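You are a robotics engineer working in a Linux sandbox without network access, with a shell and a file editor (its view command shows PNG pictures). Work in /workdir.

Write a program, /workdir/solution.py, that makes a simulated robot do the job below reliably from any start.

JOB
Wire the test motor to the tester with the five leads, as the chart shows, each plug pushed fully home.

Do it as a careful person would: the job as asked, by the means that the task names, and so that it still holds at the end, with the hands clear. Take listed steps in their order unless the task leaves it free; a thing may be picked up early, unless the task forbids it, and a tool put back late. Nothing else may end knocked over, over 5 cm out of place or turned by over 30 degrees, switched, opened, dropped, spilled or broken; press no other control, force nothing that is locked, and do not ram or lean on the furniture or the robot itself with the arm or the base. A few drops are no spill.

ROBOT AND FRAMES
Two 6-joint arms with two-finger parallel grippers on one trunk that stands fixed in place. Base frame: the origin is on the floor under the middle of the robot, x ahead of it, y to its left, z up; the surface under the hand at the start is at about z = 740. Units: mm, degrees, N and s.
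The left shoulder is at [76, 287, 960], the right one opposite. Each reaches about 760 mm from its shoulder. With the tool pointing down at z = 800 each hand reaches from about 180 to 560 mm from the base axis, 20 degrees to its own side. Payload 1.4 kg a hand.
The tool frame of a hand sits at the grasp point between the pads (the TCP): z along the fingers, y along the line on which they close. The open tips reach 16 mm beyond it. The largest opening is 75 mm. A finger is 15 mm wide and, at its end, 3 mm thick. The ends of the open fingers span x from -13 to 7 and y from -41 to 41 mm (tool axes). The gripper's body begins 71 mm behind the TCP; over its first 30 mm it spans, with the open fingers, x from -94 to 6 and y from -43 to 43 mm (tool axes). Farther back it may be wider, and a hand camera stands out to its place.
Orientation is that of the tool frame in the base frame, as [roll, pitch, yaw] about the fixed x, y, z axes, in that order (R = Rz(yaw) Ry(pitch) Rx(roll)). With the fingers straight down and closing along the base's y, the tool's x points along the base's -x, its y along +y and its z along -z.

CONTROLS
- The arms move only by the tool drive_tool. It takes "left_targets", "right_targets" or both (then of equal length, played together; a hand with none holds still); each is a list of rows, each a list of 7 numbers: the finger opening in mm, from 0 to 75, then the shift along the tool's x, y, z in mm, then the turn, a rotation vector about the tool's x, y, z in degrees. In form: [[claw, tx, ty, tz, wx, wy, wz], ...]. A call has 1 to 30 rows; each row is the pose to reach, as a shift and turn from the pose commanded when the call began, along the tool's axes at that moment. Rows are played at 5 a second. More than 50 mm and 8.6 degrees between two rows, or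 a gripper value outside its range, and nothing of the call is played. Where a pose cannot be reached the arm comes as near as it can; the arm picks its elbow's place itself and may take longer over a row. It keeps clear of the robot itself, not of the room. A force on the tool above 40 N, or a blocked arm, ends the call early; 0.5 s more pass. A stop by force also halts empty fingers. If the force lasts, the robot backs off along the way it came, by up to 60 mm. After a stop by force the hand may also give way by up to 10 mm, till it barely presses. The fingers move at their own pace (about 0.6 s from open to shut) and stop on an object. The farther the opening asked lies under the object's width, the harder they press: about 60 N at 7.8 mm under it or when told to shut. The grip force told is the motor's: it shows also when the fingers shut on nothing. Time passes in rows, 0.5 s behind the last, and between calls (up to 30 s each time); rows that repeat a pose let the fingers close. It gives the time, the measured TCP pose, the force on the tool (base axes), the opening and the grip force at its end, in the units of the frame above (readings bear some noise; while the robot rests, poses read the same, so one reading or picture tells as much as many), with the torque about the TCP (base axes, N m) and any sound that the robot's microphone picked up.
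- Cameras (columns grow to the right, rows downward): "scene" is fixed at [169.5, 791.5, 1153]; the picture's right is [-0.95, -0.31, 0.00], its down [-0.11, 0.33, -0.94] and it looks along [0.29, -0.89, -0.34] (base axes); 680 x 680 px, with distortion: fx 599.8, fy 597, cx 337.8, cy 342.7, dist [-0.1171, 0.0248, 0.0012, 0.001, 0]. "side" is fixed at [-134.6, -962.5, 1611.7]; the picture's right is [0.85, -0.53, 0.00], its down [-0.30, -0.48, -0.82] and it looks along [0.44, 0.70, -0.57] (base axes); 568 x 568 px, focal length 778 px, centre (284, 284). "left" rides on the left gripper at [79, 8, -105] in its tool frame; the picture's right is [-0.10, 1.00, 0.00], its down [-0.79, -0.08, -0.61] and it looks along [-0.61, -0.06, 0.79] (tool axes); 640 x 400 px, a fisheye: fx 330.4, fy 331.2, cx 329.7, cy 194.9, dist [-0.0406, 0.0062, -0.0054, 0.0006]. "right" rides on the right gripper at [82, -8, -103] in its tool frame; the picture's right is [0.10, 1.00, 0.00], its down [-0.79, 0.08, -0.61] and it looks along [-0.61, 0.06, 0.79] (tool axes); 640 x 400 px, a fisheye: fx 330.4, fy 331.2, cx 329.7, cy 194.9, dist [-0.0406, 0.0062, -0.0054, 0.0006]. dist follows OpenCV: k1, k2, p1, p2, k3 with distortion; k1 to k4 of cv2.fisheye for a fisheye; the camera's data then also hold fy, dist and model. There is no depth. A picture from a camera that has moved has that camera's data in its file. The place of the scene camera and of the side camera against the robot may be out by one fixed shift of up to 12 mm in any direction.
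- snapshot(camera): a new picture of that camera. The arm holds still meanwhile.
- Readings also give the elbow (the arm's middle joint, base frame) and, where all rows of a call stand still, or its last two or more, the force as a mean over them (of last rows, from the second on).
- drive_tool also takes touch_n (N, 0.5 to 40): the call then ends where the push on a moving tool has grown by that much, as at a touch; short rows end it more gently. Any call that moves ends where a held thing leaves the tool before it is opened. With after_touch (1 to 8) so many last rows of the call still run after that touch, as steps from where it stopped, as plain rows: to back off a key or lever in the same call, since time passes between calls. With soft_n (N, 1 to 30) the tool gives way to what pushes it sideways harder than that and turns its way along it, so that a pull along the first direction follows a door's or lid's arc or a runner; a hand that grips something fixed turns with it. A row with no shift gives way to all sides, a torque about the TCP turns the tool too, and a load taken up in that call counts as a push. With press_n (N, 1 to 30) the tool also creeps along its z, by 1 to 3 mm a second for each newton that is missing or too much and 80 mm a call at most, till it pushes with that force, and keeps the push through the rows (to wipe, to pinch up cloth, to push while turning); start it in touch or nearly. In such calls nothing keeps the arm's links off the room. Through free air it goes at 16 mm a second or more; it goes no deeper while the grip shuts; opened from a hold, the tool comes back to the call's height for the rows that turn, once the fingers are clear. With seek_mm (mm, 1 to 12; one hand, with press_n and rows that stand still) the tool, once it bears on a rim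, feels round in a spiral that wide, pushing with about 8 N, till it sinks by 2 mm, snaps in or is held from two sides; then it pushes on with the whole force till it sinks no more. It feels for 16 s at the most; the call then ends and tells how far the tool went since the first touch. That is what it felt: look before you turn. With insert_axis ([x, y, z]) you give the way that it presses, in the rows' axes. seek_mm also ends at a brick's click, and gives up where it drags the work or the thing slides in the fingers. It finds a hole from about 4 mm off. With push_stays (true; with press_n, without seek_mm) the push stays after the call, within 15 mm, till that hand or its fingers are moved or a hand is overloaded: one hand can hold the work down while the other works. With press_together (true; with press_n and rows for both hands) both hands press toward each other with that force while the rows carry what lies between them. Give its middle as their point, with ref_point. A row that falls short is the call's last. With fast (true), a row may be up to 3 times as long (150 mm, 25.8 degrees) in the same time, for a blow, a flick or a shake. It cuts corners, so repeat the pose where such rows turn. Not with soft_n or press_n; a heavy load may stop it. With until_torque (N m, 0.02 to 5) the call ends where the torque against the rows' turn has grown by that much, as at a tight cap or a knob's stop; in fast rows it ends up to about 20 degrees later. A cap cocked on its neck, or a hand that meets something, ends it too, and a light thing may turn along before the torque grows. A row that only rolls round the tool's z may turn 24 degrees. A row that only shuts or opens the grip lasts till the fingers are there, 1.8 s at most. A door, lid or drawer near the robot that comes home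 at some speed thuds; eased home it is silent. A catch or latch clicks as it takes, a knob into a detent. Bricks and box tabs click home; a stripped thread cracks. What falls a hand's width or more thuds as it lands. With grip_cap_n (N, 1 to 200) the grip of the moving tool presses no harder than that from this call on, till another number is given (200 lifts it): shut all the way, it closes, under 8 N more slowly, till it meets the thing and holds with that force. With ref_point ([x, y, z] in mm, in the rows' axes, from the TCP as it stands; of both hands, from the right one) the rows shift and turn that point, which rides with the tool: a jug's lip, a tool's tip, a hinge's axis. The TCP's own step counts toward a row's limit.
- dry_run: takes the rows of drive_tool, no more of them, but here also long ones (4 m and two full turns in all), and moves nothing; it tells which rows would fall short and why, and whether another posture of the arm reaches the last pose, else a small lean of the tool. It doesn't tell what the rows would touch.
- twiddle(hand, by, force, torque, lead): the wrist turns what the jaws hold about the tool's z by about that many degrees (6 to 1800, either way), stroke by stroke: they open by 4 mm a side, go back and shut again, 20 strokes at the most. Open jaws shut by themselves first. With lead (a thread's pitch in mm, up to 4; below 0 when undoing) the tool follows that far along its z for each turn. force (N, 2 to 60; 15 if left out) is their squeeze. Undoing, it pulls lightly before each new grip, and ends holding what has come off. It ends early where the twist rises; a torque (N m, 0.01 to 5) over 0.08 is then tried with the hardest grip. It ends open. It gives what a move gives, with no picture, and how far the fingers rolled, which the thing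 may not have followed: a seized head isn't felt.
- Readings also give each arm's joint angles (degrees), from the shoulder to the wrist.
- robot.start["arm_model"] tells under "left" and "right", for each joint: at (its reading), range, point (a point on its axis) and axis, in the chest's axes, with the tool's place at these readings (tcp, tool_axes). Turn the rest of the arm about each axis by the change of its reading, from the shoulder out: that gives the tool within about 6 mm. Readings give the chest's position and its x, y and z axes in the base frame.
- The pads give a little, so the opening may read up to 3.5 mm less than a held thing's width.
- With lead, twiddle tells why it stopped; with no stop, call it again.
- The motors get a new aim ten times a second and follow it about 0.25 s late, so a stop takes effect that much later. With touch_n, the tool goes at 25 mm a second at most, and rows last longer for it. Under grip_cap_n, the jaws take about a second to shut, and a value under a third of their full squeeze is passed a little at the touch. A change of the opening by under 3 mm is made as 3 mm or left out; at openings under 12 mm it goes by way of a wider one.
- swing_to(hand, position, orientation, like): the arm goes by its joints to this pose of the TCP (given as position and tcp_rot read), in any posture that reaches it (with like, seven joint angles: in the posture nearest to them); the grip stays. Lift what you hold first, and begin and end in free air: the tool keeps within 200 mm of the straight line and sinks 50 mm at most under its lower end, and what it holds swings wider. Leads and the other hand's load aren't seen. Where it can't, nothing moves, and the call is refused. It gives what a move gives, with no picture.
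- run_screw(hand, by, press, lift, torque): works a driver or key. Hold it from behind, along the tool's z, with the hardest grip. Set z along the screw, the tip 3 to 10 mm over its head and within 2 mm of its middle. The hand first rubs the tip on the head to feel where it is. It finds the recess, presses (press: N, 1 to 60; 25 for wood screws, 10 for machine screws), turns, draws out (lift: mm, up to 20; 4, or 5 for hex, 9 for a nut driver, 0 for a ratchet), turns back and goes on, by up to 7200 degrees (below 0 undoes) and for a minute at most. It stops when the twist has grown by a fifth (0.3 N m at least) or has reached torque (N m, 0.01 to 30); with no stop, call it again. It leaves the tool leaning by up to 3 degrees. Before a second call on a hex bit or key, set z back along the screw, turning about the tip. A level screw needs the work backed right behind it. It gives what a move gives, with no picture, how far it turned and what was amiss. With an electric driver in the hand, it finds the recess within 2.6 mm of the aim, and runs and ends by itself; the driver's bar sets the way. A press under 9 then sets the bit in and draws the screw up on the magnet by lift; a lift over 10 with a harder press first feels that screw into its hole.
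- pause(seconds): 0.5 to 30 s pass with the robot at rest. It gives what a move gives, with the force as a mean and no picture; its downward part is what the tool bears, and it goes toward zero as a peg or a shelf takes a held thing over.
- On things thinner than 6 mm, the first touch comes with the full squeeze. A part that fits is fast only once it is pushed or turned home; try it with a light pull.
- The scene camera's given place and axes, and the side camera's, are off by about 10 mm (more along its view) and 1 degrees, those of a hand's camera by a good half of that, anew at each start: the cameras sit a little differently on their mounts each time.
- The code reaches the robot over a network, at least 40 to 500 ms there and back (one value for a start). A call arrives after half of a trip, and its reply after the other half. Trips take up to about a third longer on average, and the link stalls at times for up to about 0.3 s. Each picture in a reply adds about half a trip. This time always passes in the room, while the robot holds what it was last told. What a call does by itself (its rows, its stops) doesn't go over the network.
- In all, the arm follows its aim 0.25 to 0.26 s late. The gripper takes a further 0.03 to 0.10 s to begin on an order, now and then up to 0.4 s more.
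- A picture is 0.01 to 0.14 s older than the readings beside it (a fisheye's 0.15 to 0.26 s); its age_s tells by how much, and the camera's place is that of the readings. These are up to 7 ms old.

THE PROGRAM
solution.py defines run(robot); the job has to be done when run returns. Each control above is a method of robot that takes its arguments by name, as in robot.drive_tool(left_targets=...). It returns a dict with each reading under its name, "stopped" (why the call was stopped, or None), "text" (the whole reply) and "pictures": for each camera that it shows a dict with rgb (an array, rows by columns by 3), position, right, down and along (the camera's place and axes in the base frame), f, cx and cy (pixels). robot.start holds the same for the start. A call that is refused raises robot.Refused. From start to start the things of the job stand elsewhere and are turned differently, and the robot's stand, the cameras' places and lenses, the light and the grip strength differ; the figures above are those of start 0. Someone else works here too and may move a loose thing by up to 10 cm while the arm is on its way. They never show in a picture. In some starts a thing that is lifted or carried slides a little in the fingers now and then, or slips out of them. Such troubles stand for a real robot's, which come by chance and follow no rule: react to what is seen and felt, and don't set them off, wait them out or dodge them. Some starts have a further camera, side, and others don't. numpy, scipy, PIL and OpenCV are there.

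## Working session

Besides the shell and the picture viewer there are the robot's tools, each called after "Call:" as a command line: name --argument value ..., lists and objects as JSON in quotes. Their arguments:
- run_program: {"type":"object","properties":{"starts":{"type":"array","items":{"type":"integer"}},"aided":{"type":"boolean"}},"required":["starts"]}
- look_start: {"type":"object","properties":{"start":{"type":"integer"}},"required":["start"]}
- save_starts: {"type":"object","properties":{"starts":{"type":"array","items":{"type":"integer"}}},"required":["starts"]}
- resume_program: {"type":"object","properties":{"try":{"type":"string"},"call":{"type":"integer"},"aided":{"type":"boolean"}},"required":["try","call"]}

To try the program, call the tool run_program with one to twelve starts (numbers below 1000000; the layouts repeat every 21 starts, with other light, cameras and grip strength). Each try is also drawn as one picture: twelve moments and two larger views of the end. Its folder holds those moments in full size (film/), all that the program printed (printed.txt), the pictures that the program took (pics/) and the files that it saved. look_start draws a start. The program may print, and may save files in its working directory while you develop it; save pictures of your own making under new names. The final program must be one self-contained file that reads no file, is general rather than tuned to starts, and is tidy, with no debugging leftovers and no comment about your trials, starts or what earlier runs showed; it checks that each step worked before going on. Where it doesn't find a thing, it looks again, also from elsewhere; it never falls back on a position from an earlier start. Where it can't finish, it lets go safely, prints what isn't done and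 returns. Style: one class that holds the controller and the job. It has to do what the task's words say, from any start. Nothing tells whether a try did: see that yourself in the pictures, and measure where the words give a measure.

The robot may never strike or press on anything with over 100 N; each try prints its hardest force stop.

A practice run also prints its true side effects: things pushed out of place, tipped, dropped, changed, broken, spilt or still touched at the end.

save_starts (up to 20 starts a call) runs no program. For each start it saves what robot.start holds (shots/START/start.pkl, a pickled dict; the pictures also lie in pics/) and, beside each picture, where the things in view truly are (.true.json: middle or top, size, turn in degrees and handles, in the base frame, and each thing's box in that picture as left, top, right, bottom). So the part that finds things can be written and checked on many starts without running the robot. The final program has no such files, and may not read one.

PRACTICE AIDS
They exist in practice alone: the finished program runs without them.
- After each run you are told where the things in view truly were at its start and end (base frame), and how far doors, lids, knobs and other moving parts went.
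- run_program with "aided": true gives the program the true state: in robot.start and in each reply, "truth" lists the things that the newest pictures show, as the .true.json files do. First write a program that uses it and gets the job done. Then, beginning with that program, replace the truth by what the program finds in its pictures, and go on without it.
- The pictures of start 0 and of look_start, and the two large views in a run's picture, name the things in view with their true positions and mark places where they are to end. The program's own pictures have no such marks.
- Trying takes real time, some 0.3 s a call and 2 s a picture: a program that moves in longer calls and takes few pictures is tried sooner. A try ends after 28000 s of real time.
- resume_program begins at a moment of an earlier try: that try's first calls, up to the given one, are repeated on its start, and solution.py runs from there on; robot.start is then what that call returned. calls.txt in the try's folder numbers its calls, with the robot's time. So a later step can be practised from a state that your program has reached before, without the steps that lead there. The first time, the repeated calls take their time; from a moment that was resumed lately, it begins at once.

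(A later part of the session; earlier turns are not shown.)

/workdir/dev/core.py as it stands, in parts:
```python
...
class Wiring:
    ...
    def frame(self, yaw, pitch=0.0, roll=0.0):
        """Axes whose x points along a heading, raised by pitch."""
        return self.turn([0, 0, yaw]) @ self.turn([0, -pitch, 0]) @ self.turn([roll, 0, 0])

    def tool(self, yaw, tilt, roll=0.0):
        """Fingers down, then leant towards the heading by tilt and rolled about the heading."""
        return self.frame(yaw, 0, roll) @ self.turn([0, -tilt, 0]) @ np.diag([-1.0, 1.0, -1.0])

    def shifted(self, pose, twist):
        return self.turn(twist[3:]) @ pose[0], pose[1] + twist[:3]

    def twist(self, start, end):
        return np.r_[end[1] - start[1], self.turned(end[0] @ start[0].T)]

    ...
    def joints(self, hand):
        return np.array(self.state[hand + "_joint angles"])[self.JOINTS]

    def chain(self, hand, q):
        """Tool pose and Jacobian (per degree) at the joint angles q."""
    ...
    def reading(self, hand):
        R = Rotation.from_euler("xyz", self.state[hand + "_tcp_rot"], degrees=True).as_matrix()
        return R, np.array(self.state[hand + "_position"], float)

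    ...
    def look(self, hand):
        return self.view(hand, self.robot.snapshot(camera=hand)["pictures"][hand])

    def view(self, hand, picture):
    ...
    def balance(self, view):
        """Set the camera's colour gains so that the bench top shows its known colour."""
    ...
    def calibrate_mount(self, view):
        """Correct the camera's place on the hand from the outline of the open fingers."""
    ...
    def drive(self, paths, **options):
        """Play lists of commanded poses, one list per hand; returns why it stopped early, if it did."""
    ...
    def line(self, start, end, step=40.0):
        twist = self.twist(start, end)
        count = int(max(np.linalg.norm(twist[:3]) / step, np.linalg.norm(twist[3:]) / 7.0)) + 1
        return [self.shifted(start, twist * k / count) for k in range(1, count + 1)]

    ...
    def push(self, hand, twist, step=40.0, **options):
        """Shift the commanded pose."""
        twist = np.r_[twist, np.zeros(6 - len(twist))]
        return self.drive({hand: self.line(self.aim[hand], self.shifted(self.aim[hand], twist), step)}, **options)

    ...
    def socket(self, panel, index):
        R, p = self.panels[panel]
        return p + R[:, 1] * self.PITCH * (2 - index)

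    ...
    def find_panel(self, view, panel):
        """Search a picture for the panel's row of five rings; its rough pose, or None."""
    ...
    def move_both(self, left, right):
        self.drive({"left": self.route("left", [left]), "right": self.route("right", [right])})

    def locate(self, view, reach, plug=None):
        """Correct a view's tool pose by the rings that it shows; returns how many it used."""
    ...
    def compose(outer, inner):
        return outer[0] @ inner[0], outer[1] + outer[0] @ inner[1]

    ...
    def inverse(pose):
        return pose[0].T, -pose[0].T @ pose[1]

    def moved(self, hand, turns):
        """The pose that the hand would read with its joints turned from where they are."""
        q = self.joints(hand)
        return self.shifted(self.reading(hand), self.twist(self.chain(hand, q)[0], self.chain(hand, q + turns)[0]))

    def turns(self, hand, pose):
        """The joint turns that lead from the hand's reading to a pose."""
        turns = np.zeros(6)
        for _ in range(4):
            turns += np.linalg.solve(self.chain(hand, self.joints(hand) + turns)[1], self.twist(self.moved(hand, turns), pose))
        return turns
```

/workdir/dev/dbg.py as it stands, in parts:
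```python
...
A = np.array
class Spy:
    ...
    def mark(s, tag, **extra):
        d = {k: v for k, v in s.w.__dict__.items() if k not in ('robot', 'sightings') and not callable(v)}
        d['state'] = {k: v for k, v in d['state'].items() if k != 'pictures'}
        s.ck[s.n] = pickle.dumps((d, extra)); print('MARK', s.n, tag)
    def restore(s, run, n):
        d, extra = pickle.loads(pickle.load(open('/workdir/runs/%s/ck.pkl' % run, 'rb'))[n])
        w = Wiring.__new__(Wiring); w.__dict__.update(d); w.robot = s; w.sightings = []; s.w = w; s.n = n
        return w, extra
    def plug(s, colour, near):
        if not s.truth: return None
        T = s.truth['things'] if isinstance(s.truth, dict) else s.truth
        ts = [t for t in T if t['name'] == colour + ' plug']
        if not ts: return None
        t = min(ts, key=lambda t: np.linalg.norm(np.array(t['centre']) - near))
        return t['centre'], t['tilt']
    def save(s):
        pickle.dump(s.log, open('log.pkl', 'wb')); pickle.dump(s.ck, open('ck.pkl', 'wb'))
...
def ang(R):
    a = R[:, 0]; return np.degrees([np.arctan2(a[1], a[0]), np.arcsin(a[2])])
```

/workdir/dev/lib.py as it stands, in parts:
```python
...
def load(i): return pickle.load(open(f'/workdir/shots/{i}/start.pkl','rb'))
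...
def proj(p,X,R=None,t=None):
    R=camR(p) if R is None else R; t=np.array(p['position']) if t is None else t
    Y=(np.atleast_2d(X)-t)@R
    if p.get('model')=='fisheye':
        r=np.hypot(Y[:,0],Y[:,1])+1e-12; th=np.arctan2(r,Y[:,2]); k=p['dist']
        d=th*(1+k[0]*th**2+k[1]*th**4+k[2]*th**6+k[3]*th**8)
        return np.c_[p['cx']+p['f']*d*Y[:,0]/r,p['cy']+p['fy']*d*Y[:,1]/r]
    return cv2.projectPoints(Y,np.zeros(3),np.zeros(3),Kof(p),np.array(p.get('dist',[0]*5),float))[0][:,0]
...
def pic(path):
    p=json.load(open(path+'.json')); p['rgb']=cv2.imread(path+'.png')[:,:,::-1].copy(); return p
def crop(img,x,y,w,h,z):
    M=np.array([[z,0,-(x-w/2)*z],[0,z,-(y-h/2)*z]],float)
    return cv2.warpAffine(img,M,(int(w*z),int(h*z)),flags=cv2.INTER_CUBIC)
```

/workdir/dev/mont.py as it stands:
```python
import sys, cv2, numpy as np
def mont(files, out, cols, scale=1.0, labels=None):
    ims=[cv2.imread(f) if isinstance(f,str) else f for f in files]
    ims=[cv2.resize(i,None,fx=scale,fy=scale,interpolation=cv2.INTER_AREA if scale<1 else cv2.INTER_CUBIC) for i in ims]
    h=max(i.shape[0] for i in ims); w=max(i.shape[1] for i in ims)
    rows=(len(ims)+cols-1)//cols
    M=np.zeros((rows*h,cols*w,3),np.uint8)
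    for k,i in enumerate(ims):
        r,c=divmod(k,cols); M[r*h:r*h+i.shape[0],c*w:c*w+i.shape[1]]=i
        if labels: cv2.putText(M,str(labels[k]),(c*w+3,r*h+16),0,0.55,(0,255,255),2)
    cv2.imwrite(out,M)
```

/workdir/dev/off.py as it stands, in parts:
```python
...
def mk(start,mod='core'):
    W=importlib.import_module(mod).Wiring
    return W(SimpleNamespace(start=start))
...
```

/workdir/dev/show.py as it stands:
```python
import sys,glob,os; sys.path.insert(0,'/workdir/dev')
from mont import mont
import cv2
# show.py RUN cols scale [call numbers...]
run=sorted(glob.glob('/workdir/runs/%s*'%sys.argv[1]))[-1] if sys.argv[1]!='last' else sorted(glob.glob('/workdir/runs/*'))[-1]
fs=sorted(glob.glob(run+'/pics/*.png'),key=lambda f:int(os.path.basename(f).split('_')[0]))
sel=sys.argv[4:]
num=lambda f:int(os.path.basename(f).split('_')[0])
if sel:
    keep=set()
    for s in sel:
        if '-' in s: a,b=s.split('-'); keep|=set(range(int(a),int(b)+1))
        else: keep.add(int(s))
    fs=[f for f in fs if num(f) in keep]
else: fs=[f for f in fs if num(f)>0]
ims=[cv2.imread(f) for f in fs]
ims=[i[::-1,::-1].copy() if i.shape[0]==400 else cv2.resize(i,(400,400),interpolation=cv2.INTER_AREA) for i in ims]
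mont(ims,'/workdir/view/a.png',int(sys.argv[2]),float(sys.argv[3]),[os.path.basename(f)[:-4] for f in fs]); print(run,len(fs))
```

Call:
resume_program --try "012_start0" --call 60

```text
start 0: the program ran to its end; ended at 92 s after 5 calls; force stops 0; side effects: mt blue lead b is still touched; picture: runs/014_start0/film.png
truly, at the start (base frame, mm): brown lead middle [423.0, -13.0, 742.0]; brown plug middle [426.0, 261.0, 746.0], turned -20.0 degrees; brown plug middle [421.0, -287.0, 746.0], turned -18.0 degrees; blue lead middle [363.0, -181.0, 743.0]; blue plug middle [283.0, 81.0, 747.0], turned -167.0 degrees; blue plug middle [429.0, -448.0, 746.0], turned 7.0 degrees; green lead middle [480.0, -40.0, 742.0]; green plug middle [472.0, 234.0, 746.0], turned -4.0 degrees; green plug middle [488.0, -314.0, 746.0], turned -166.0 degrees; red lead middle [315.0, 57.0, 742.0]; red plug middle [316.0, 330.0, 746.0], turned -149.0 degrees; red plug middle [322.0, -215.0, 746.0], turned 2.0 degrees; yellow lead middle [402.0, 74.0, 743.0]; yellow plug middle [409.0, 346.0, 746.0], turned -158.0 degrees; yellow plug middle [456.0, -189.0, 747.0], turned 122.0 degrees
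truly, at the end (base frame, mm): brown lead middle [423.0, -13.0, 742.0]; brown plug middle [426.0, 261.0, 746.0], turned -20.0 degrees; brown plug middle [421.0, -287.0, 746.0], turned -20.0 degrees; blue lead middle [362.0, -188.0, 766.0]; blue plug middle [287.0, 73.0, 747.0], turned -165.0 degrees; blue plug middle [425.0, -446.0, 825.0], turned 176.0 degrees; green lead middle [480.0, -40.0, 742.0]; green plug middle [472.0, 234.0, 746.0], turned -4.0 degrees; green plug middle [488.0, -314.0, 746.0], turned -166.0 degrees; red lead middle [315.0, 57.0, 742.0]; red plug middle [316.0, 330.0, 746.0], turned -160.0 degrees; red plug middle [322.0, -215.0, 746.0], turned 1.0 degrees; yellow lead middle [392.0, -37.0, 754.0]; yellow plug middle [511.0, -5.0, 786.0], turned 10.0 degrees; yellow plug middle [465.0, -182.0, 747.0], turned -137.0 degrees; yellow t-shirt middle [525.0, -686.0, 775.0], its own corners (two of the hem, then the upper outer ends) [[530.0, -606.0, 742.0], [548.0, -682.0, 741.0], [427.0, -703.0, 741.0], [598.0, -626.0, 743.0]], the middle of its top edge [472.0, -778.0, 742.0], 17% lying open
```

```bash
cd /workdir/dev && python3 - <<'E'
from off import *
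ims=[]
for f in sorted(glob.glob('../runs/014_start0/pics/*.png'))+sorted(glob.glob('../runs/013_start0/pics/08[45]*.png')):
    p=pic(f[:-4]); c=proj(p,[[515,-4,785]])[0]; s=140 if 'left' in f else 56
    im=crop((255*(p['rgb']/255)**.6).astype(np.uint8)[:,:,::-1].copy(),c[0],c[1],s,s*.75,700/s)
    ims.append(im[::-1,::-1].copy() if 'left' in f else im)
mont(ims,'../view/a.png',2)
E
```

```text
(no output)
```

View /workdir/view/a.png

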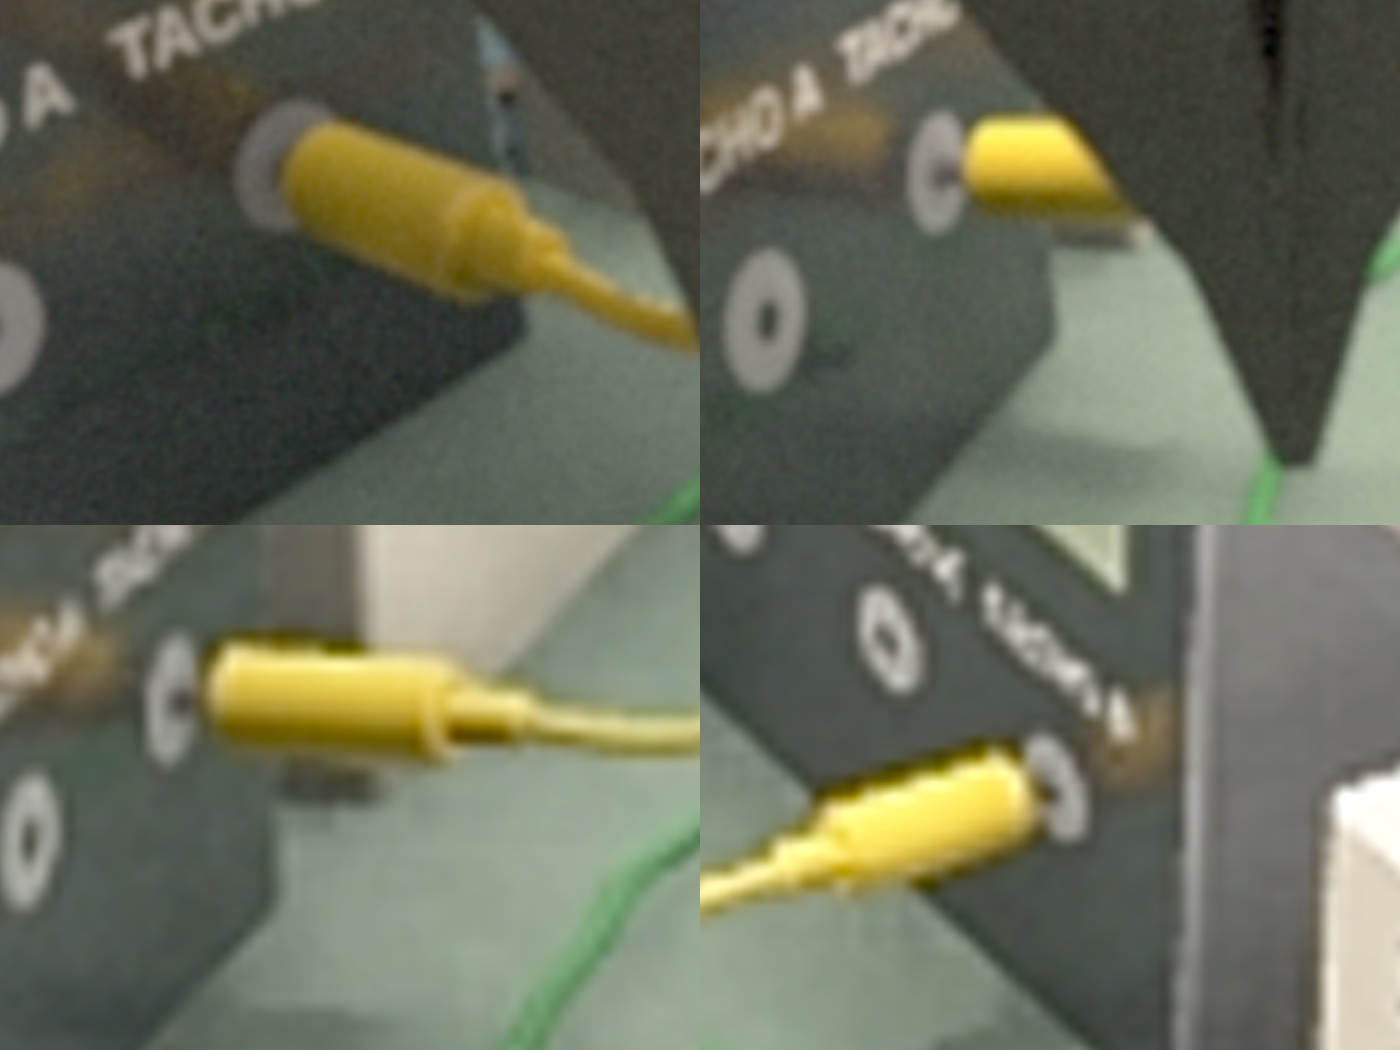

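```bash
cd /workdir/dev && python3 - <<'E'
from off import *
log=pickle.load(open('/workdir/runs/012_start0/log.pkl','rb'))
w=mk(load(0)); h='left'
for n,name,k,r,aim in log[-14:-4]:
    if name!='drive_tool': continue
    w.state=r; t=w.twist(w.reading(h),aim[h]); print(n,len(k['left_targets']),t,np.linalg.norm(t[:3]).round(),np.linalg.norm(t[3:]).round(1),w.turns(h,aim[h]),r['left_wrist_force'],r['stopped'])
print(log[-7][3]['text'][-500:])
E
cd ..; cat > dev/exp.py <<'E'
FRIC=A([.3,.85,.6,.5,.65,.6]); K=np.radians([80,80,80,10,10,10.])*1000
def run(robot):
    robot=Spy(robot); w,x=robot.restore('012_start0',36); h='left'; colour='yellow'
    held,bias,sg,learn=x['held'],x['bias'],x['sg'],x['learn']; S=w.socket('tester',4)
    def target(off,pitch=0,yaw=0):
        R=w.frame(yaw,pitch); return w.compose((R,S-[off,0,0]-31*R[:,0]),w.inverse(held))
    def see(tag):
        nonlocal bias,held
        v=w.look(h); t0=v.tool; v.tool=w.shifted(v.tool,bias)
        seen=w.locate(v,8,held); bias=w.twist(t0,v.tool)
        pl=w.compose(v.tool,held); e=pl[1]+31*pl[0][:,0]-S
        print(tag,'tip',e,'ypr',ang(pl[0]),robot.plug(colour,pl[1]),'F',w.state.get(h+'_mean force'),w.state.get('sound',''))
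        return v,e
    b0=bias.copy(); e=[0]
    for force,pitch,yaw in ((0,0,0),(2,0,0),(4,0,0),(4,1.5,0),(4,3,0),(6,3,0),(8,3,0),(10,3,0),(12,3,0),(14,3,0),(14,5,0),(14,3,2),(14,3,-2),(14,3,0),(16,3,0)):
        depth=max(e[0],0)+3
        goal=w.shifted(target(-depth,pitch,yaw),-bias+learn); g=w.turns(h,goal)
        P,J=w.chain(h,w.joints(h)+g); tip=w.compose(P,held); tip=tip[1]+31*tip[0][:,0]
        tau=np.degrees(J[:3]).T@[force,0,0]+J[3:].T@np.cross(tip-P[1],[force,0,0])
        end=w.moved(h,g+sg*FRIC+tau/K)
        w.drive({h:w.line(w.aim[h],end,5)+[end]*2}); v,e=see('%d N %g %g'%(force,pitch,yaw))
        if w.state['stopped']: print(w.state['stopped']); break
    robot.mark('pushed',held=held,bias=bias)
    ax=(w.aim[h][0].T@[1,0,0]).tolist()
    w.drive({h:[w.aim[h]]*10},press_n=26,insert_axis=ax,push_stays=True); print(w.state['stopped']); see('press')
    robot.save()
E
cat dev/core.py dev/dbg.py dev/exp.py > solution.py
```

```text
49 6 [ 71.33   2.54  49.93  -5.58 -15.02   6.45] 87.0 17.3 [ -2.92  -0.1   -3.13 -12.24   5.86  -0.38] [-13.9, 1.0, 0.4] None
51 6 [ 81.65   4.22  60.44  -6.77 -17.81   7.63] 102.0 20.5 [ -3.37  -0.47  -2.99 -14.99   6.82  -0.38] [-16.7, 1.6, 0.7] None
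53 6 [ 92.09   6.96  71.63  -7.73 -20.19   9.  ] 117.0 23.4 [ -3.9   -0.59  -3.66 -16.69   7.8   -0.3 ] [-17.7, 0.9, 1.0] None
55 6 [107.4   12.89  85.62  -8.49 -23.82  10.91] 138.0 27.5 [ -4.72  -0.91  -3.94 -19.66   9.63  -0.73] [0.5, -1.0, -1.7] stopped in row 6 (left hand): the arm was blocked; the commanded pose is now the measured one
57 2 [0.  0.2 0.  0.  0.1 0. ] 0.0 0.1 [-0.04  0.02 -0.08  0.14 -0.07 -0.  ] [-1.1, -1.6, -0.2] None
, 0.1, 0.3]
right_mean force: [0.24, -0.1, -0.63]
right_torque: [0.0, -0.04, 0.0]
right_finger_gap: 11.5
right_grip_force: 59.6
right_joint angles: [-12.3, 23.2, 0.0, 111.8, 27.8, 124.4, 60.1]
right_elbow: [181.0, -326.1, 1202.9]
left joints allow a turn about the tool's z of: [150.0, -90.0]
chest position: [0.1, 0.0, 960.0]
chest axes: [[1.0, 0.0, 0.0], [0.0, 1.0, 0.0], [0.0, 0.0, 1.0]]
stops so far: 1
stopped in row 6 (left hand): the arm was blocked; the commanded pose is now the measured one
```

Call:
resume_program --try "012_start0" --call 36 --aided true

```text
start 0: the program ran to its end; ended at 93 s after 32 calls; force stops 0; side effects: mt blue lead b is still touched; mt yellow lead a is still touched; picture: runs/015_start0/film.png
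truly, at the start (base frame, mm): brown lead middle [423.0, -13.0, 742.0]; brown plug middle [426.0, 261.0, 746.0], turned -20.0 degrees; brown plug middle [421.0, -287.0, 746.0], turned -18.0 degrees; blue lead middle [363.0, -181.0, 743.0]; blue plug middle [283.0, 81.0, 747.0], turned -167.0 degrees; blue plug middle [429.0, -448.0, 746.0], turned 7.0 degrees; green lead middle [480.0, -40.0, 742.0]; green plug middle [472.0, 234.0, 746.0], turned -4.0 degrees; green plug middle [488.0, -314.0, 746.0], turned -166.0 degrees; red lead middle [315.0, 57.0, 742.0]; red plug middle [316.0, 330.0, 746.0], turned -149.0 degrees; red plug middle [322.0, -215.0, 746.0], turned 2.0 degrees; yellow lead middle [402.0, 74.0, 743.0]; yellow plug middle [409.0, 346.0, 746.0], turned -158.0 degrees; yellow plug middle [456.0, -189.0, 747.0], turned 122.0 degrees
truly, at the end (base frame, mm): brown lead middle [423.0, -13.0, 742.0]; brown plug middle [426.0, 261.0, 746.0], turned -20.0 degrees; brown plug middle [421.0, -287.0, 746.0], turned -20.0 degrees; blue lead middle [362.0, -188.0, 766.0]; blue plug middle [287.0, 72.0, 747.0], turned -161.0 degrees; blue plug middle [425.0, -447.0, 826.0], turned 177.0 degrees; green lead middle [480.0, -40.0, 742.0]; green plug middle [472.0, 234.0, 746.0], turned -4.0 degrees; green plug middle [488.0, -314.0, 746.0], turned -166.0 degrees; red lead middle [315.0, 57.0, 742.0]; red plug middle [316.0, 330.0, 746.0], turned -162.0 degrees; red plug middle [322.0, -215.0, 747.0], turned 5.0 degrees; yellow lead middle [393.0, -38.0, 755.0]; yellow plug middle [519.0, -5.0, 786.0], turned -29.0 degrees; yellow plug middle [464.0, -183.0, 747.0], turned -137.0 degrees; yellow t-shirt middle [525.0, -686.0, 775.0], its own corners (two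 of the hem, then the upper outer ends) [[530.0, -606.0, 742.0], [548.0, -682.0, 741.0], [427.0, -703.0, 741.0], [598.0, -626.0, 743.0]], the middle of its top edge [472.0, -778.0, 742.0], 17% lying open
0 N 0 0 tip [ 0.1 -0.9  0.1] ypr [-0.3  0.1] ([502.0, -6.0, 786.0], 87) F [-2.33, 1.66, 0.35] 
2 N 0 0 tip [ 1.1 -0.1  0.6] ypr [-0.3 -0.1] ([503.0, -5.0, 786.0], 87) F [-3.84, 1.06, 0.85] 
4 N 0 0 tip [ 4.5 -0.   1. ] ypr [-0.2  0. ] ([506.0, -5.0, 786.0], 87) F [-4.98, 0.84, -0.88] 
4 N 1.5 0 tip [ 5.1 -0.   0.9] ypr [-0.3  0.4] ([507.0, -5.0, 786.0], 87) F [-4.21, 0.81, 1.14] 
4 N 3 0 tip [ 5.9 -0.1  0.7] ypr [-0.1  1.6] ([508.0, -5.0, 785.0], 89) F [-6.26, 0.14, 5.36] 
6 N 3 0 tip [11.1 -0.   1. ] ypr [0.  2.9] ([513.0, -5.0, 785.0], 90) F [-5.15, -0.25, 1.66] 
8 N 3 0 tip [11.8 -0.   1. ] ypr [-0.3  2.8] ([514.0, -5.0, 785.0], 90) F [-10.21, 1.14, 0.94] 
10 N 3 0 tip [12.4  0.   1. ] ypr [-0.4  2.7] ([514.0, -5.0, 785.0], 89) F [-10.91, 0.23, 0.99] 
12 N 3 0 tip [12.8 -0.   1. ] ypr [-0.4  2.8] ([515.0, -5.0, 785.0], 89) F [-13.89, 0.86, 1.36] 
14 N 3 0 tip [13.2 -0.   1.1] ypr [-0.4  2.8] ([515.0, -5.0, 785.0], 89) F [-16.04, 1.32, 1.3] 
14 N 5 0 tip [17.2 -0.   1.3] ypr [-0.1  4.2] ([519.0, -5.0, 785.0], 91) F [-12.63, -0.7, 2.0] 
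14 N 3 2 tip [17.3  0.   1. ] ypr [0.4 2.8] ([519.0, -5.0, 785.0], 89) F [-17.72, 2.3, 1.33] 
14 N 3 -2 tip [17.2 -0.3  1. ] ypr [-1.4  2.8] ([519.0, -4.0, 785.0], 89) F [-16.29, -1.06, 4.12] 
14 N 3 0 tip [17.2 -0.2  1. ] ypr [-1.   2.7] ([519.0, -5.0, 785.0], 89) F [-18.03, 1.73, 3.0] 
16 N 3 0 tip [17.2 -0.1  1. ] ypr [-0.7  2.8] ([519.0, -5.0, 785.0], 89) F [-18.2, 1.41, 0.68] 
MARK 66 pushed
None
press tip [17.2 -0.2 -0. ] ypr [-0.7 -0.5] ([519.0, -5.0, 786.0], 87) F [-25.31, 3.83, 4.21]
```

```bash
cd /workdir
cd dev; python3 - <<'E'
from off import *
log=pickle.load(open('/workdir/runs/015_start0/log.pkl','rb'))
keys=set()
for n,name,k,r,aim in log:
    keys|=set(r)
    if name=='drive_tool':
        ex=[l for l in r['text'].split('\n') if not l.startswith(('left_','right_','chest','time','left joints','truth'))]
        if ex: print(n,[e[:150] for e in ex])
print(keys)
print(json.dumps(load(0)['arm_model']['left']))
T=[r for r in log if 'truth' in r[3]][-1][3]['truth']
print(json.dumps(T)[:1500])
E
```

```text
57 ['heard: snap']
{'left_position', 'left_finger_gap', 'left_tcp_rot', 'left_still pressing with', 'left_elbow', 'left_torque', 'right_grip_force', 'taken', 'left_mean force', 'right_torque', 'right_elbow', 'stopped', 'right_joint angles', 'chest axes', 'heard', "left joints allow a turn about the tool's z of", 'time_s', 'truth', 'right_position', 'left_grip_force', 'left_joint angles', 'text', 'chest position', 'right_wrist_force', 'left_wrist_force', 'right_tcp_rot', 'right_finger_gap', 'right_mean force'}
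{"at": [39.08, 6.9, 0.0, 86.85, 85.58, 89.16, 38.73], "range": [[-148.0, 173.0], [-88.0, 118.0], [0.0, 0.0], [2.0, 175.0], [-88.0, 88.0], [2.0, 178.0], [-118.0, 118.0]], "point": [[60.0, 300.0, -40.9], [75.5, 287.4, 0.0], [75.5, 287.4, 0.0], [100.1, 267.4, 262.1], [292.9, 110.8, 305.9], [324.3, 85.4, 232.4], [293.6, 109.6, 196.6]], "axis": [[0.0, 0.0, -1.0], [0.6304, 0.7762, 0.0], [0.0, 0.0, 0.0], [0.6304, 0.7762, 0.0], [0.6304, 0.7762, 0.0], [0.7762, -0.6304, 0.0117], [0.0001, 0.0187, 0.9998]], "slides": [false, false, false, false, false, false, false], "tcp": [249.6, 107.4, 65.7], "tool_axes": [[-1.0, 0.0062, 0.0], [0.0062, 0.9998, -0.0187], [-0.0001, -0.0187, -0.9998]]}
[{"name": "brown lead", "centre": [423.0, -13.0, 742.0], "corners": [[425.0, 234.0, 746.0], [421.0, -260.0, 746.0], [421.0, -260.0, 746.0], [425.0, 234.0, 746.0]], "top_z": 746.0}, {"name": "brown plug", "centre": [426.0, 261.0, 746.0], "size": [13.0, 13.0, 58.0], "yaw": -20.0, "tilt": 90, "foot_top_z": [740.0, 753.0]}, {"name": "brown plug", "centre": [421.0, -287.0, 746.0], "size": [13.0, 13.0, 58.0], "yaw": -20.0, "tilt": 90, "foot_top_z": [740.0, 753.0]}, {"name": "blue lead", "centre": [362.0, -188.0, 766.0], "corners": [[296.0, 47.0, 747.0], [419.0, -420.0, 826.0], [419.0, -420.0, 826.0], [296.0, 47.0, 747.0]], "top_z": 826.0}, {"name": "blue plug", "centre": [287.0, 72.0, 747.0], "size": [13.0, 13.0, 58.0], "yaw": -161.0, "tilt": 90, "foot_top_z": [738.0, 755.0]}, {"name": "blue plug", "centre": [425.0, -447.0, 826.0], "size": [13.0, 13.0, 58.0], "yaw": 177.0, "tilt": 90, "foot_top_z": [819.0, 832.0]}, {"name": "green lead", "centre": [480.0, -40.0, 742.0], "corners": [[473.0, 207.0, 746.0], [487.0, -287.0, 746.0], [487.0, -287.0, 746.0], [473.0, 207.0, 746.0]], "top_z": 746.0}, {"name": "green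 plug", "centre": [472.0, 234.0, 746.0], "size": [13.0, 13.0, 58.0], "yaw": -4.0, "tilt": 90, "foot_top_z": [740.0, 753.0]}, {"name": "green plug", "centre": [488.0, -314.0, 746.0], "size": [13.0, 13.0, 58.0], "yaw": -166.0, "tilt": 90, "foot_top_z": [740.0, 753.0]}, {"name": "red lead", "centre": [315.0, 57.0, 742.0], "corners": [[317.0, 303.0, 746.0], [320.0, -189.0, 747.0], [3
```

```bash
cd /workdir
cat > dev/exp.py <<'E'
FRIC=A([.3,.85,.6,.5,.65,.6]); K=np.radians([80,80,80,10,10,10.])*1000
def run(robot):
    robot=Spy(robot); w,x=robot.restore('012_start0',36); h='left'; colour='yellow'
    held,bias,sg,learn=x['held'],x['bias'],x['sg'],x['learn']; S=w.socket('tester',4)+[0,0,1]
    def target(d,pitch=2.5,yaw=0):
        R=w.frame(yaw,pitch); return w.compose((R,S+d-31*R[:,0]),w.inverse(held))
    def see():
        v=w.look(h); t0=v.tool; v.tool=w.shifted(v.tool,bias); w.locate(v,8,held)
        pl=w.compose(v.tool,held); return v,pl[1]+31*pl[0][:,0]-S
    def est():
        pl=w.compose(w.shifted(w.reading(h),bias),held); return pl[1]+31*pl[0][:,0]-S
    for dy,dz in ((0,0),(1.5,0),(2.2,0),(3,0),(-1.5,0),(-2.2,0),(-3,0),(0,1.5),(0,2.2),(0,3),(0,-1.5),(0,-2.2),(0,-3),(0,4),(0,-4)):
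        d=A([-2,dy,dz])
        w.push(h,[-22,0,0],step=5)
        goal=w.shifted(target(d),-bias+learn); g=w.turns(h,goal)
        fw=g-w.turns(h,w.shifted(goal,A([-15,0,0,0,0,0.]))); sg=np.sign(fw); run=sg*np.maximum(np.abs(fw),1.)
        path=[w.moved(h,g-run-sg*FRIC)]*3+[w.moved(h,g-run*(1-i/5)+sg*FRIC) for i in range(1,6)]
        w.drive({h:path+path[-1:]}); out=[est()]
        for depth,force in ((2,0),(4,2),(5,3.5)):
            goal=w.shifted(target(A([depth,dy,dz])),-bias+learn); g=w.turns(h,goal)
            P,J=w.chain(h,w.joints(h)+g); tip=w.compose(P,held); tip=tip[1]+31*tip[0][:,0]
            tau=np.degrees(J[:3]).T@[force,0,0]+J[3:].T@np.cross(tip-P[1],[force,0,0])
            end=w.moved(h,g+sg*FRIC+tau/K)
            w.drive({h:w.line(w.aim[h],end,4)+[end]}); out.append(est())
        print(dy,dz,*out,see()[1])
        end=w.reading(h); w.drive({h:w.line(w.aim[h],end,8)+[end]})
    robot.save()
E
cat dev/core.py dev/dbg.py dev/exp.py > solution.py
```

```text
(no output)
```

Call:
resume_program --try "012_start0" --call 36

```text
start 0: the program ran to its end; ended at 237 s after 105 calls; force stops 0; side effects: mt blue lead b is still touched; mt yellow lead a is still touched; picture: runs/016_start0/film.png
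truly, at the start (base frame, mm): brown lead middle [423.0, -13.0, 742.0]; brown plug middle [426.0, 261.0, 746.0], turned -20.0 degrees; brown plug middle [421.0, -287.0, 746.0], turned -18.0 degrees; blue lead middle [363.0, -181.0, 743.0]; blue plug middle [283.0, 81.0, 747.0], turned -167.0 degrees; blue plug middle [429.0, -448.0, 746.0], turned 7.0 degrees; green lead middle [480.0, -40.0, 742.0]; green plug middle [472.0, 234.0, 746.0], turned -4.0 degrees; green plug middle [488.0, -314.0, 746.0], turned -166.0 degrees; red lead middle [315.0, 57.0, 742.0]; red plug middle [316.0, 330.0, 746.0], turned -149.0 degrees; red plug middle [322.0, -215.0, 746.0], turned 2.0 degrees; yellow lead middle [402.0, 74.0, 743.0]; yellow plug middle [409.0, 346.0, 746.0], turned -158.0 degrees; yellow plug middle [456.0, -189.0, 747.0], turned 122.0 degrees
truly, at the end (base frame, mm): brown lead middle [423.0, -13.0, 742.0]; brown plug middle [426.0, 261.0, 746.0], turned -20.0 degrees; brown plug middle [421.0, -287.0, 746.0], turned -20.0 degrees; blue lead middle [363.0, -190.0, 767.0]; blue plug middle [288.0, 71.0, 747.0], turned -165.0 degrees; blue plug middle [426.0, -447.0, 828.0], turned -171.0 degrees; green lead middle [480.0, -40.0, 742.0]; green plug middle [472.0, 234.0, 746.0], turned -4.0 degrees; green plug middle [488.0, -314.0, 746.0], turned -166.0 degrees; red lead middle [315.0, 57.0, 742.0]; red plug middle [316.0, 330.0, 746.0], turned -140.0 degrees; red plug middle [322.0, -215.0, 746.0], turned 1.0 degrees; yellow lead middle [388.0, -40.0, 753.0]; yellow plug middle [501.0, -5.0, 779.0], turned 8.0 degrees; yellow plug middle [466.0, -181.0, 747.0], turned -132.0 degrees; yellow t-shirt middle [525.0, -686.0, 775.0], its own corners (two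 of the hem, then the upper outer ends) [[530.0, -606.0, 742.0], [548.0, -682.0, 741.0], [427.0, -703.0, 741.0], [598.0, -626.0, 743.0]], the middle of its top edge [472.0, -778.0, 742.0], 17% lying open
0 0 [-1.9 -0.3 -0.1] [-0.2 -0.6 -0.8] [4.3 0.7 0.9] [5.5 1.1 1.1] [ 4.3 -0.  -0. ]
1.5 0 [-1.5  1.1  0.6] [1.1 0.3 0.6] [4.4 0.8 1. ] [5.8 1.3 1.4] [ 4.5  0.  -0. ]
2.2 0 [-3.3  1.6  0.5] [0.5 1.1 0.8] [4.6 0.9 1.3] [5.8 1.3 1.5] [ 4.5  0.  -0. ]
3 0 [-2.6  3.   1.7] [-0.7  2.6 -1.1] [ 0.1  3.1 -1. ] [ 0.8  3.7 -0.4] [-0.8  2.1 -1.9]
-1.5 0 [-3.  -2.1 -0.6] [ 0.2 -0.8 -0.3] [4.8 0.7 1.2] [5.9 1.  1.2] [ 4.5  0.  -0. ]
-2.2 0 [-3.4 -2.2  0.7] [-0.6 -2.  -0.3] [ 0.2 -1.9 -1.1] [ 0.7 -1.2 -1.1] [-0.8 -2.5 -2.2]
-3 0 [-1.9 -4.4  0.5] [-0.6 -3.9 -2.2] [ 0.  -3.4 -2. ] [ 0.9 -2.8 -1.9] [-0.8 -4.1 -3. ]
0 1.5 [-2.6 -0.4  1.9] [0.3 0.  1.4] [3.4 0.8 1.1] [5.6 1.3 1.4] [ 4.2  0.1 -0. ]
0 2.2 [-3.3 -0.1  1.4] [ 0.4 -0.1  1.4] [4.1 0.7 1.3] [5.4 1.4 1.5] [3.9 0.  0. ]
0 3 [-2.8 -0.4  4.1] [-0.4  0.2  2. ] [2.1 0.8 1.2] [5.1 1.1 1.5] [3.8 0.1 0. ]
0 -1.5 [-2.4  0.3 -0.7] [-0.8 -0.3 -1.6] [ 0.3  0.1 -3.3] [ 0.8  0.4 -2.8] [-0.7 -0.8 -4.1]
0 -2.2 [-2.4 -0.  -1.3] [-0.5 -0.4 -2.9] [ 0.2  0.1 -3.1] [ 0.8  0.4 -2.7] [-0.7 -0.8 -4.2]
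0 -3 [-2.3 -0.1 -2.3] [-0.6 -0.3 -4.2] [ 0.3  0.4 -3.7] [ 0.7  0.8 -3.6] [-0.7 -0.6 -4.7]
0 4 [-3.2 -0.4  3.5] [-0.6  0.1  2.8] [1.4 0.6 2.3] [2.3 0.9 1.6] [0.9 0.1 0.2]
0 -4 [-4.6 -0.  -4.3] [-0.7 -0.4 -5. ] [ 0.5  0.1 -5.1] [ 1.   0.5 -5. ] [-0.7 -0.8 -6. ]
```

```bash
cd /workdir; cat > dev/exp.py <<'E'
def run(robot):
    robot=Spy(robot); w=Wiring(robot); robot.w=w
    for h in w.HANDS:
        v=w.view(h,robot.start['pictures'][h]); w.balance(v); w.calibrate_mount(v)
    w.opening=dict(left=0,right=0)
    w.move_both((w.tool(0,45),A([300,130,925.])),(w.tool(0,45),A([300,-190,925.])))
    vs={h:w.look(h) for h in w.HANDS}
    for h,pn in zip(w.HANDS,('tester','motor')):
        w.panels[pn]=w.find_panel(vs[h],pn)
    robot.mark('panels')
    T,M=w.panels['tester'][1],w.panels['motor'][1]
    w.opening=dict(left=75,right=75)
    for d,yaw,tilt,roll in (([-110,0,40],0,38,0),([-70,0,20],0,38,0),([-70,0,110],0,30,0),([-150,0,170],0,15,0),([-90,0,150],0,0,0),([-120,130,60],-35,38,0),([-110,190,90],-55,25,0),
        ([-100,0,50],30,38,0),([-130,60,60],0,38,20),([-130,60,60],0,38,-20),([-170,40,50],0,45,0),([-60,60,220],0,65,0),([0,30,260],0,75,0),([-200,130,255],0,4,0),([-120,200,255],-20,-10,0)):
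        d=A(d,float)
        w.move_both((w.tool(yaw,tilt,roll),T+d),(w.tool(-yaw,tilt,-roll),M+d*[1,-1,1]))
        if w.state['stopped']: print(w.state['stopped'])
        for h in w.HANDS: w.look(h)
    robot.save()
E
cat dev/core.py dev/dbg.py dev/exp.py > solution.py
```

```text
(no output)
```

Call:
run_program --starts '[0,2,13]' --aided true

```text
start 0: the program ran to its end; ended at 52 s after 48 calls; force stops 0; side effects: none; picture: runs/017_start0/film.png
truly, at the start (base frame, mm): brown lead middle [423.0, -13.0, 742.0]; brown plug middle [426.0, 261.0, 746.0], turned -20.0 degrees; brown plug middle [421.0, -287.0, 746.0], turned -18.0 degrees; blue lead middle [363.0, -181.0, 743.0]; blue plug middle [283.0, 81.0, 747.0], turned -167.0 degrees; blue plug middle [429.0, -448.0, 746.0], turned 7.0 degrees; green lead middle [480.0, -40.0, 742.0]; green plug middle [472.0, 234.0, 746.0], turned -4.0 degrees; green plug middle [488.0, -314.0, 746.0], turned -166.0 degrees; red lead middle [315.0, 57.0, 742.0]; red plug middle [316.0, 330.0, 746.0], turned -149.0 degrees; red plug middle [322.0, -215.0, 746.0], turned 2.0 degrees; yellow lead middle [402.0, 74.0, 743.0]; yellow plug middle [409.0, 346.0, 746.0], turned -158.0 degrees; yellow plug middle [456.0, -189.0, 747.0], turned 122.0 degrees
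truly, at the end (base frame, mm): brown lead middle [423.0, -13.0, 742.0]; brown plug middle [426.0, 261.0, 746.0], turned -20.0 degrees; brown plug middle [421.0, -287.0, 746.0], turned -18.0 degrees; blue lead middle [363.0, -181.0, 743.0]; blue plug middle [283.0, 81.0, 747.0], turned -167.0 degrees; blue plug middle [429.0, -448.0, 746.0], turned 7.0 degrees; green lead middle [480.0, -40.0, 742.0]; green plug middle [472.0, 234.0, 746.0], turned -4.0 degrees; green plug middle [488.0, -314.0, 746.0], turned -166.0 degrees; red lead middle [315.0, 57.0, 742.0]; red plug middle [316.0, 330.0, 746.0], turned -149.0 degrees; red plug middle [322.0, -215.0, 746.0], turned 2.0 degrees; yellow lead middle [402.0, 74.0, 743.0]; yellow plug middle [409.0, 346.0, 746.0], turned -158.0 degrees; yellow plug middle [456.0, -189.0, 747.0], turned 122.0 degrees
MARK 3 panels

start 2: the program ran to its end; ended at 32 s after 48 calls; force stops 0; side effects: none; picture: runs/017_start2/film.png
truly, at the start (base frame, mm): brown lead middle [378.0, -31.0, 742.0]; brown plug middle [352.0, 242.0, 746.0], turned -19.0 degrees; brown plug middle [403.0, -304.0, 746.0], turned -32.0 degrees; blue lead middle [192.0, -171.0, 742.0]; blue plug middle [179.0, 103.0, 746.0], turned -9.0 degrees; blue plug middle [205.0, -445.0, 746.0], turned -148.0 degrees; green lead middle [364.0, -182.0, 742.0]; green plug middle [353.0, 92.0, 746.0], turned -6.0 degrees; green plug middle [375.0, -456.0, 746.0], turned -160.0 degrees; red lead middle [250.0, -74.0, 743.0]; red plug middle [258.0, 199.0, 746.0], turned -178.0 degrees; red plug middle [201.0, -338.0, 750.0], turned -37.0 degrees; yellow lead middle [264.0, -164.0, 743.0]; yellow plug middle [288.0, 107.0, 746.0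], turned -7.0 degrees; yellow plug middle [246.0, -435.0, 746.0], turned -19.0 degrees
truly, at the end (base frame, mm): brown lead middle [378.0, -31.0, 742.0]; brown plug middle [352.0, 242.0, 746.0], turned -19.0 degrees; brown plug middle [403.0, -304.0, 746.0], turned -32.0 degrees; blue lead middle [192.0, -171.0, 742.0]; blue plug middle [179.0, 103.0, 746.0], turned -9.0 degrees; blue plug middle [205.0, -445.0, 746.0], turned -148.0 degrees; green lead middle [364.0, -182.0, 742.0]; green plug middle [353.0, 92.0, 746.0], turned -6.0 degrees; green plug middle [375.0, -456.0, 746.0], turned -160.0 degrees; red lead middle [250.0, -74.0, 743.0]; red plug middle [258.0, 199.0, 746.0], turned -178.0 degrees; red plug middle [201.0, -338.0, 750.0], turned -37.0 degrees; yellow lead middle [264.0, -164.0, 743.0]; yellow plug middle [288.0, 107.0, 746.0], turned -7.0 degrees; yellow plug middle [246.0, -435.0, 746.0], turned -19.0 degrees; yellow t-shirt middle [425.0, -786.0, 775.0], its own corners (two of the hem, then the upper outer ends) [[430.0, -706.0, 742.0], [448.0, -782.0, 741.0], [327.0, -803.0, 741.0], [498.0, -726.0, 743.0]], the middle of its top edge [372.0, -878.0, 742.0], 17% lying open
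MARK 3 panels

start 13: the program ran to its end; ended at 33 s after 48 calls; force stops 0; side effects: none; picture: runs/017_start13/film.png
truly, at the start (base frame, mm): brown lead middle [497.0, -62.0, 743.0]; brown plug middle [490.0, 211.0, 746.0], turned -1.0 degrees; brown plug middle [494.0, -334.0, 746.0], turned 179.0 degrees; blue lead middle [282.0, -73.0, 742.0]; blue plug middle [279.0, 201.0, 746.0], turned -10.0 degrees; blue plug middle [284.0, -347.0, 746.0], turned -167.0 degrees; green lead middle [487.0, 34.0, 742.0]; green plug middle [547.0, 299.0, 746.0], turned -18.0 degrees; green plug middle [472.0, -230.0, 746.0], turned 11.0 degrees; red lead middle [365.0, -137.0, 743.0]; red plug middle [308.0, 121.0, 746.0], turned 30.0 degrees; red plug middle [387.0, -404.0, 746.0], turned -168.0 degrees; yellow lead middle [364.0, 13.0, 743.0]; yellow plug middle [329.0, 282.0, 746.0], turned -173.0 degrees; yellow plug middle [390.0, -257.0, 746.0], turned 1.0 degrees
truly, at the end (base frame, mm): brown lead middle [497.0, -62.0, 743.0]; brown plug middle [490.0, 211.0, 746.0], turned -1.0 degrees; brown plug middle [494.0, -334.0, 746.0], turned 179.0 degrees; blue lead middle [282.0, -73.0, 742.0]; blue plug middle [279.0, 201.0, 746.0], turned -10.0 degrees; blue plug middle [284.0, -347.0, 746.0], turned -167.0 degrees; green lead middle [487.0, 34.0, 742.0]; green plug middle [547.0, 299.0, 746.0], turned -18.0 degrees; green plug middle [472.0, -230.0, 746.0], turned 11.0 degrees; red lead middle [365.0, -137.0, 743.0]; red plug middle [308.0, 121.0, 746.0], turned 30.0 degrees; red plug middle [387.0, -404.0, 746.0], turned -168.0 degrees; yellow lead middle [364.0, 13.0, 743.0]; yellow plug middle [329.0, 282.0, 746.0],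 turned -173.0 degrees; yellow plug middle [390.0, -257.0, 746.0], turned 1.0 degrees
MARK 3 panels
```

```bash
cd /workdir && python3 dev/show.py 017_start2 6 0.5
```

```text
/workdir/runs/017_start2 32
```

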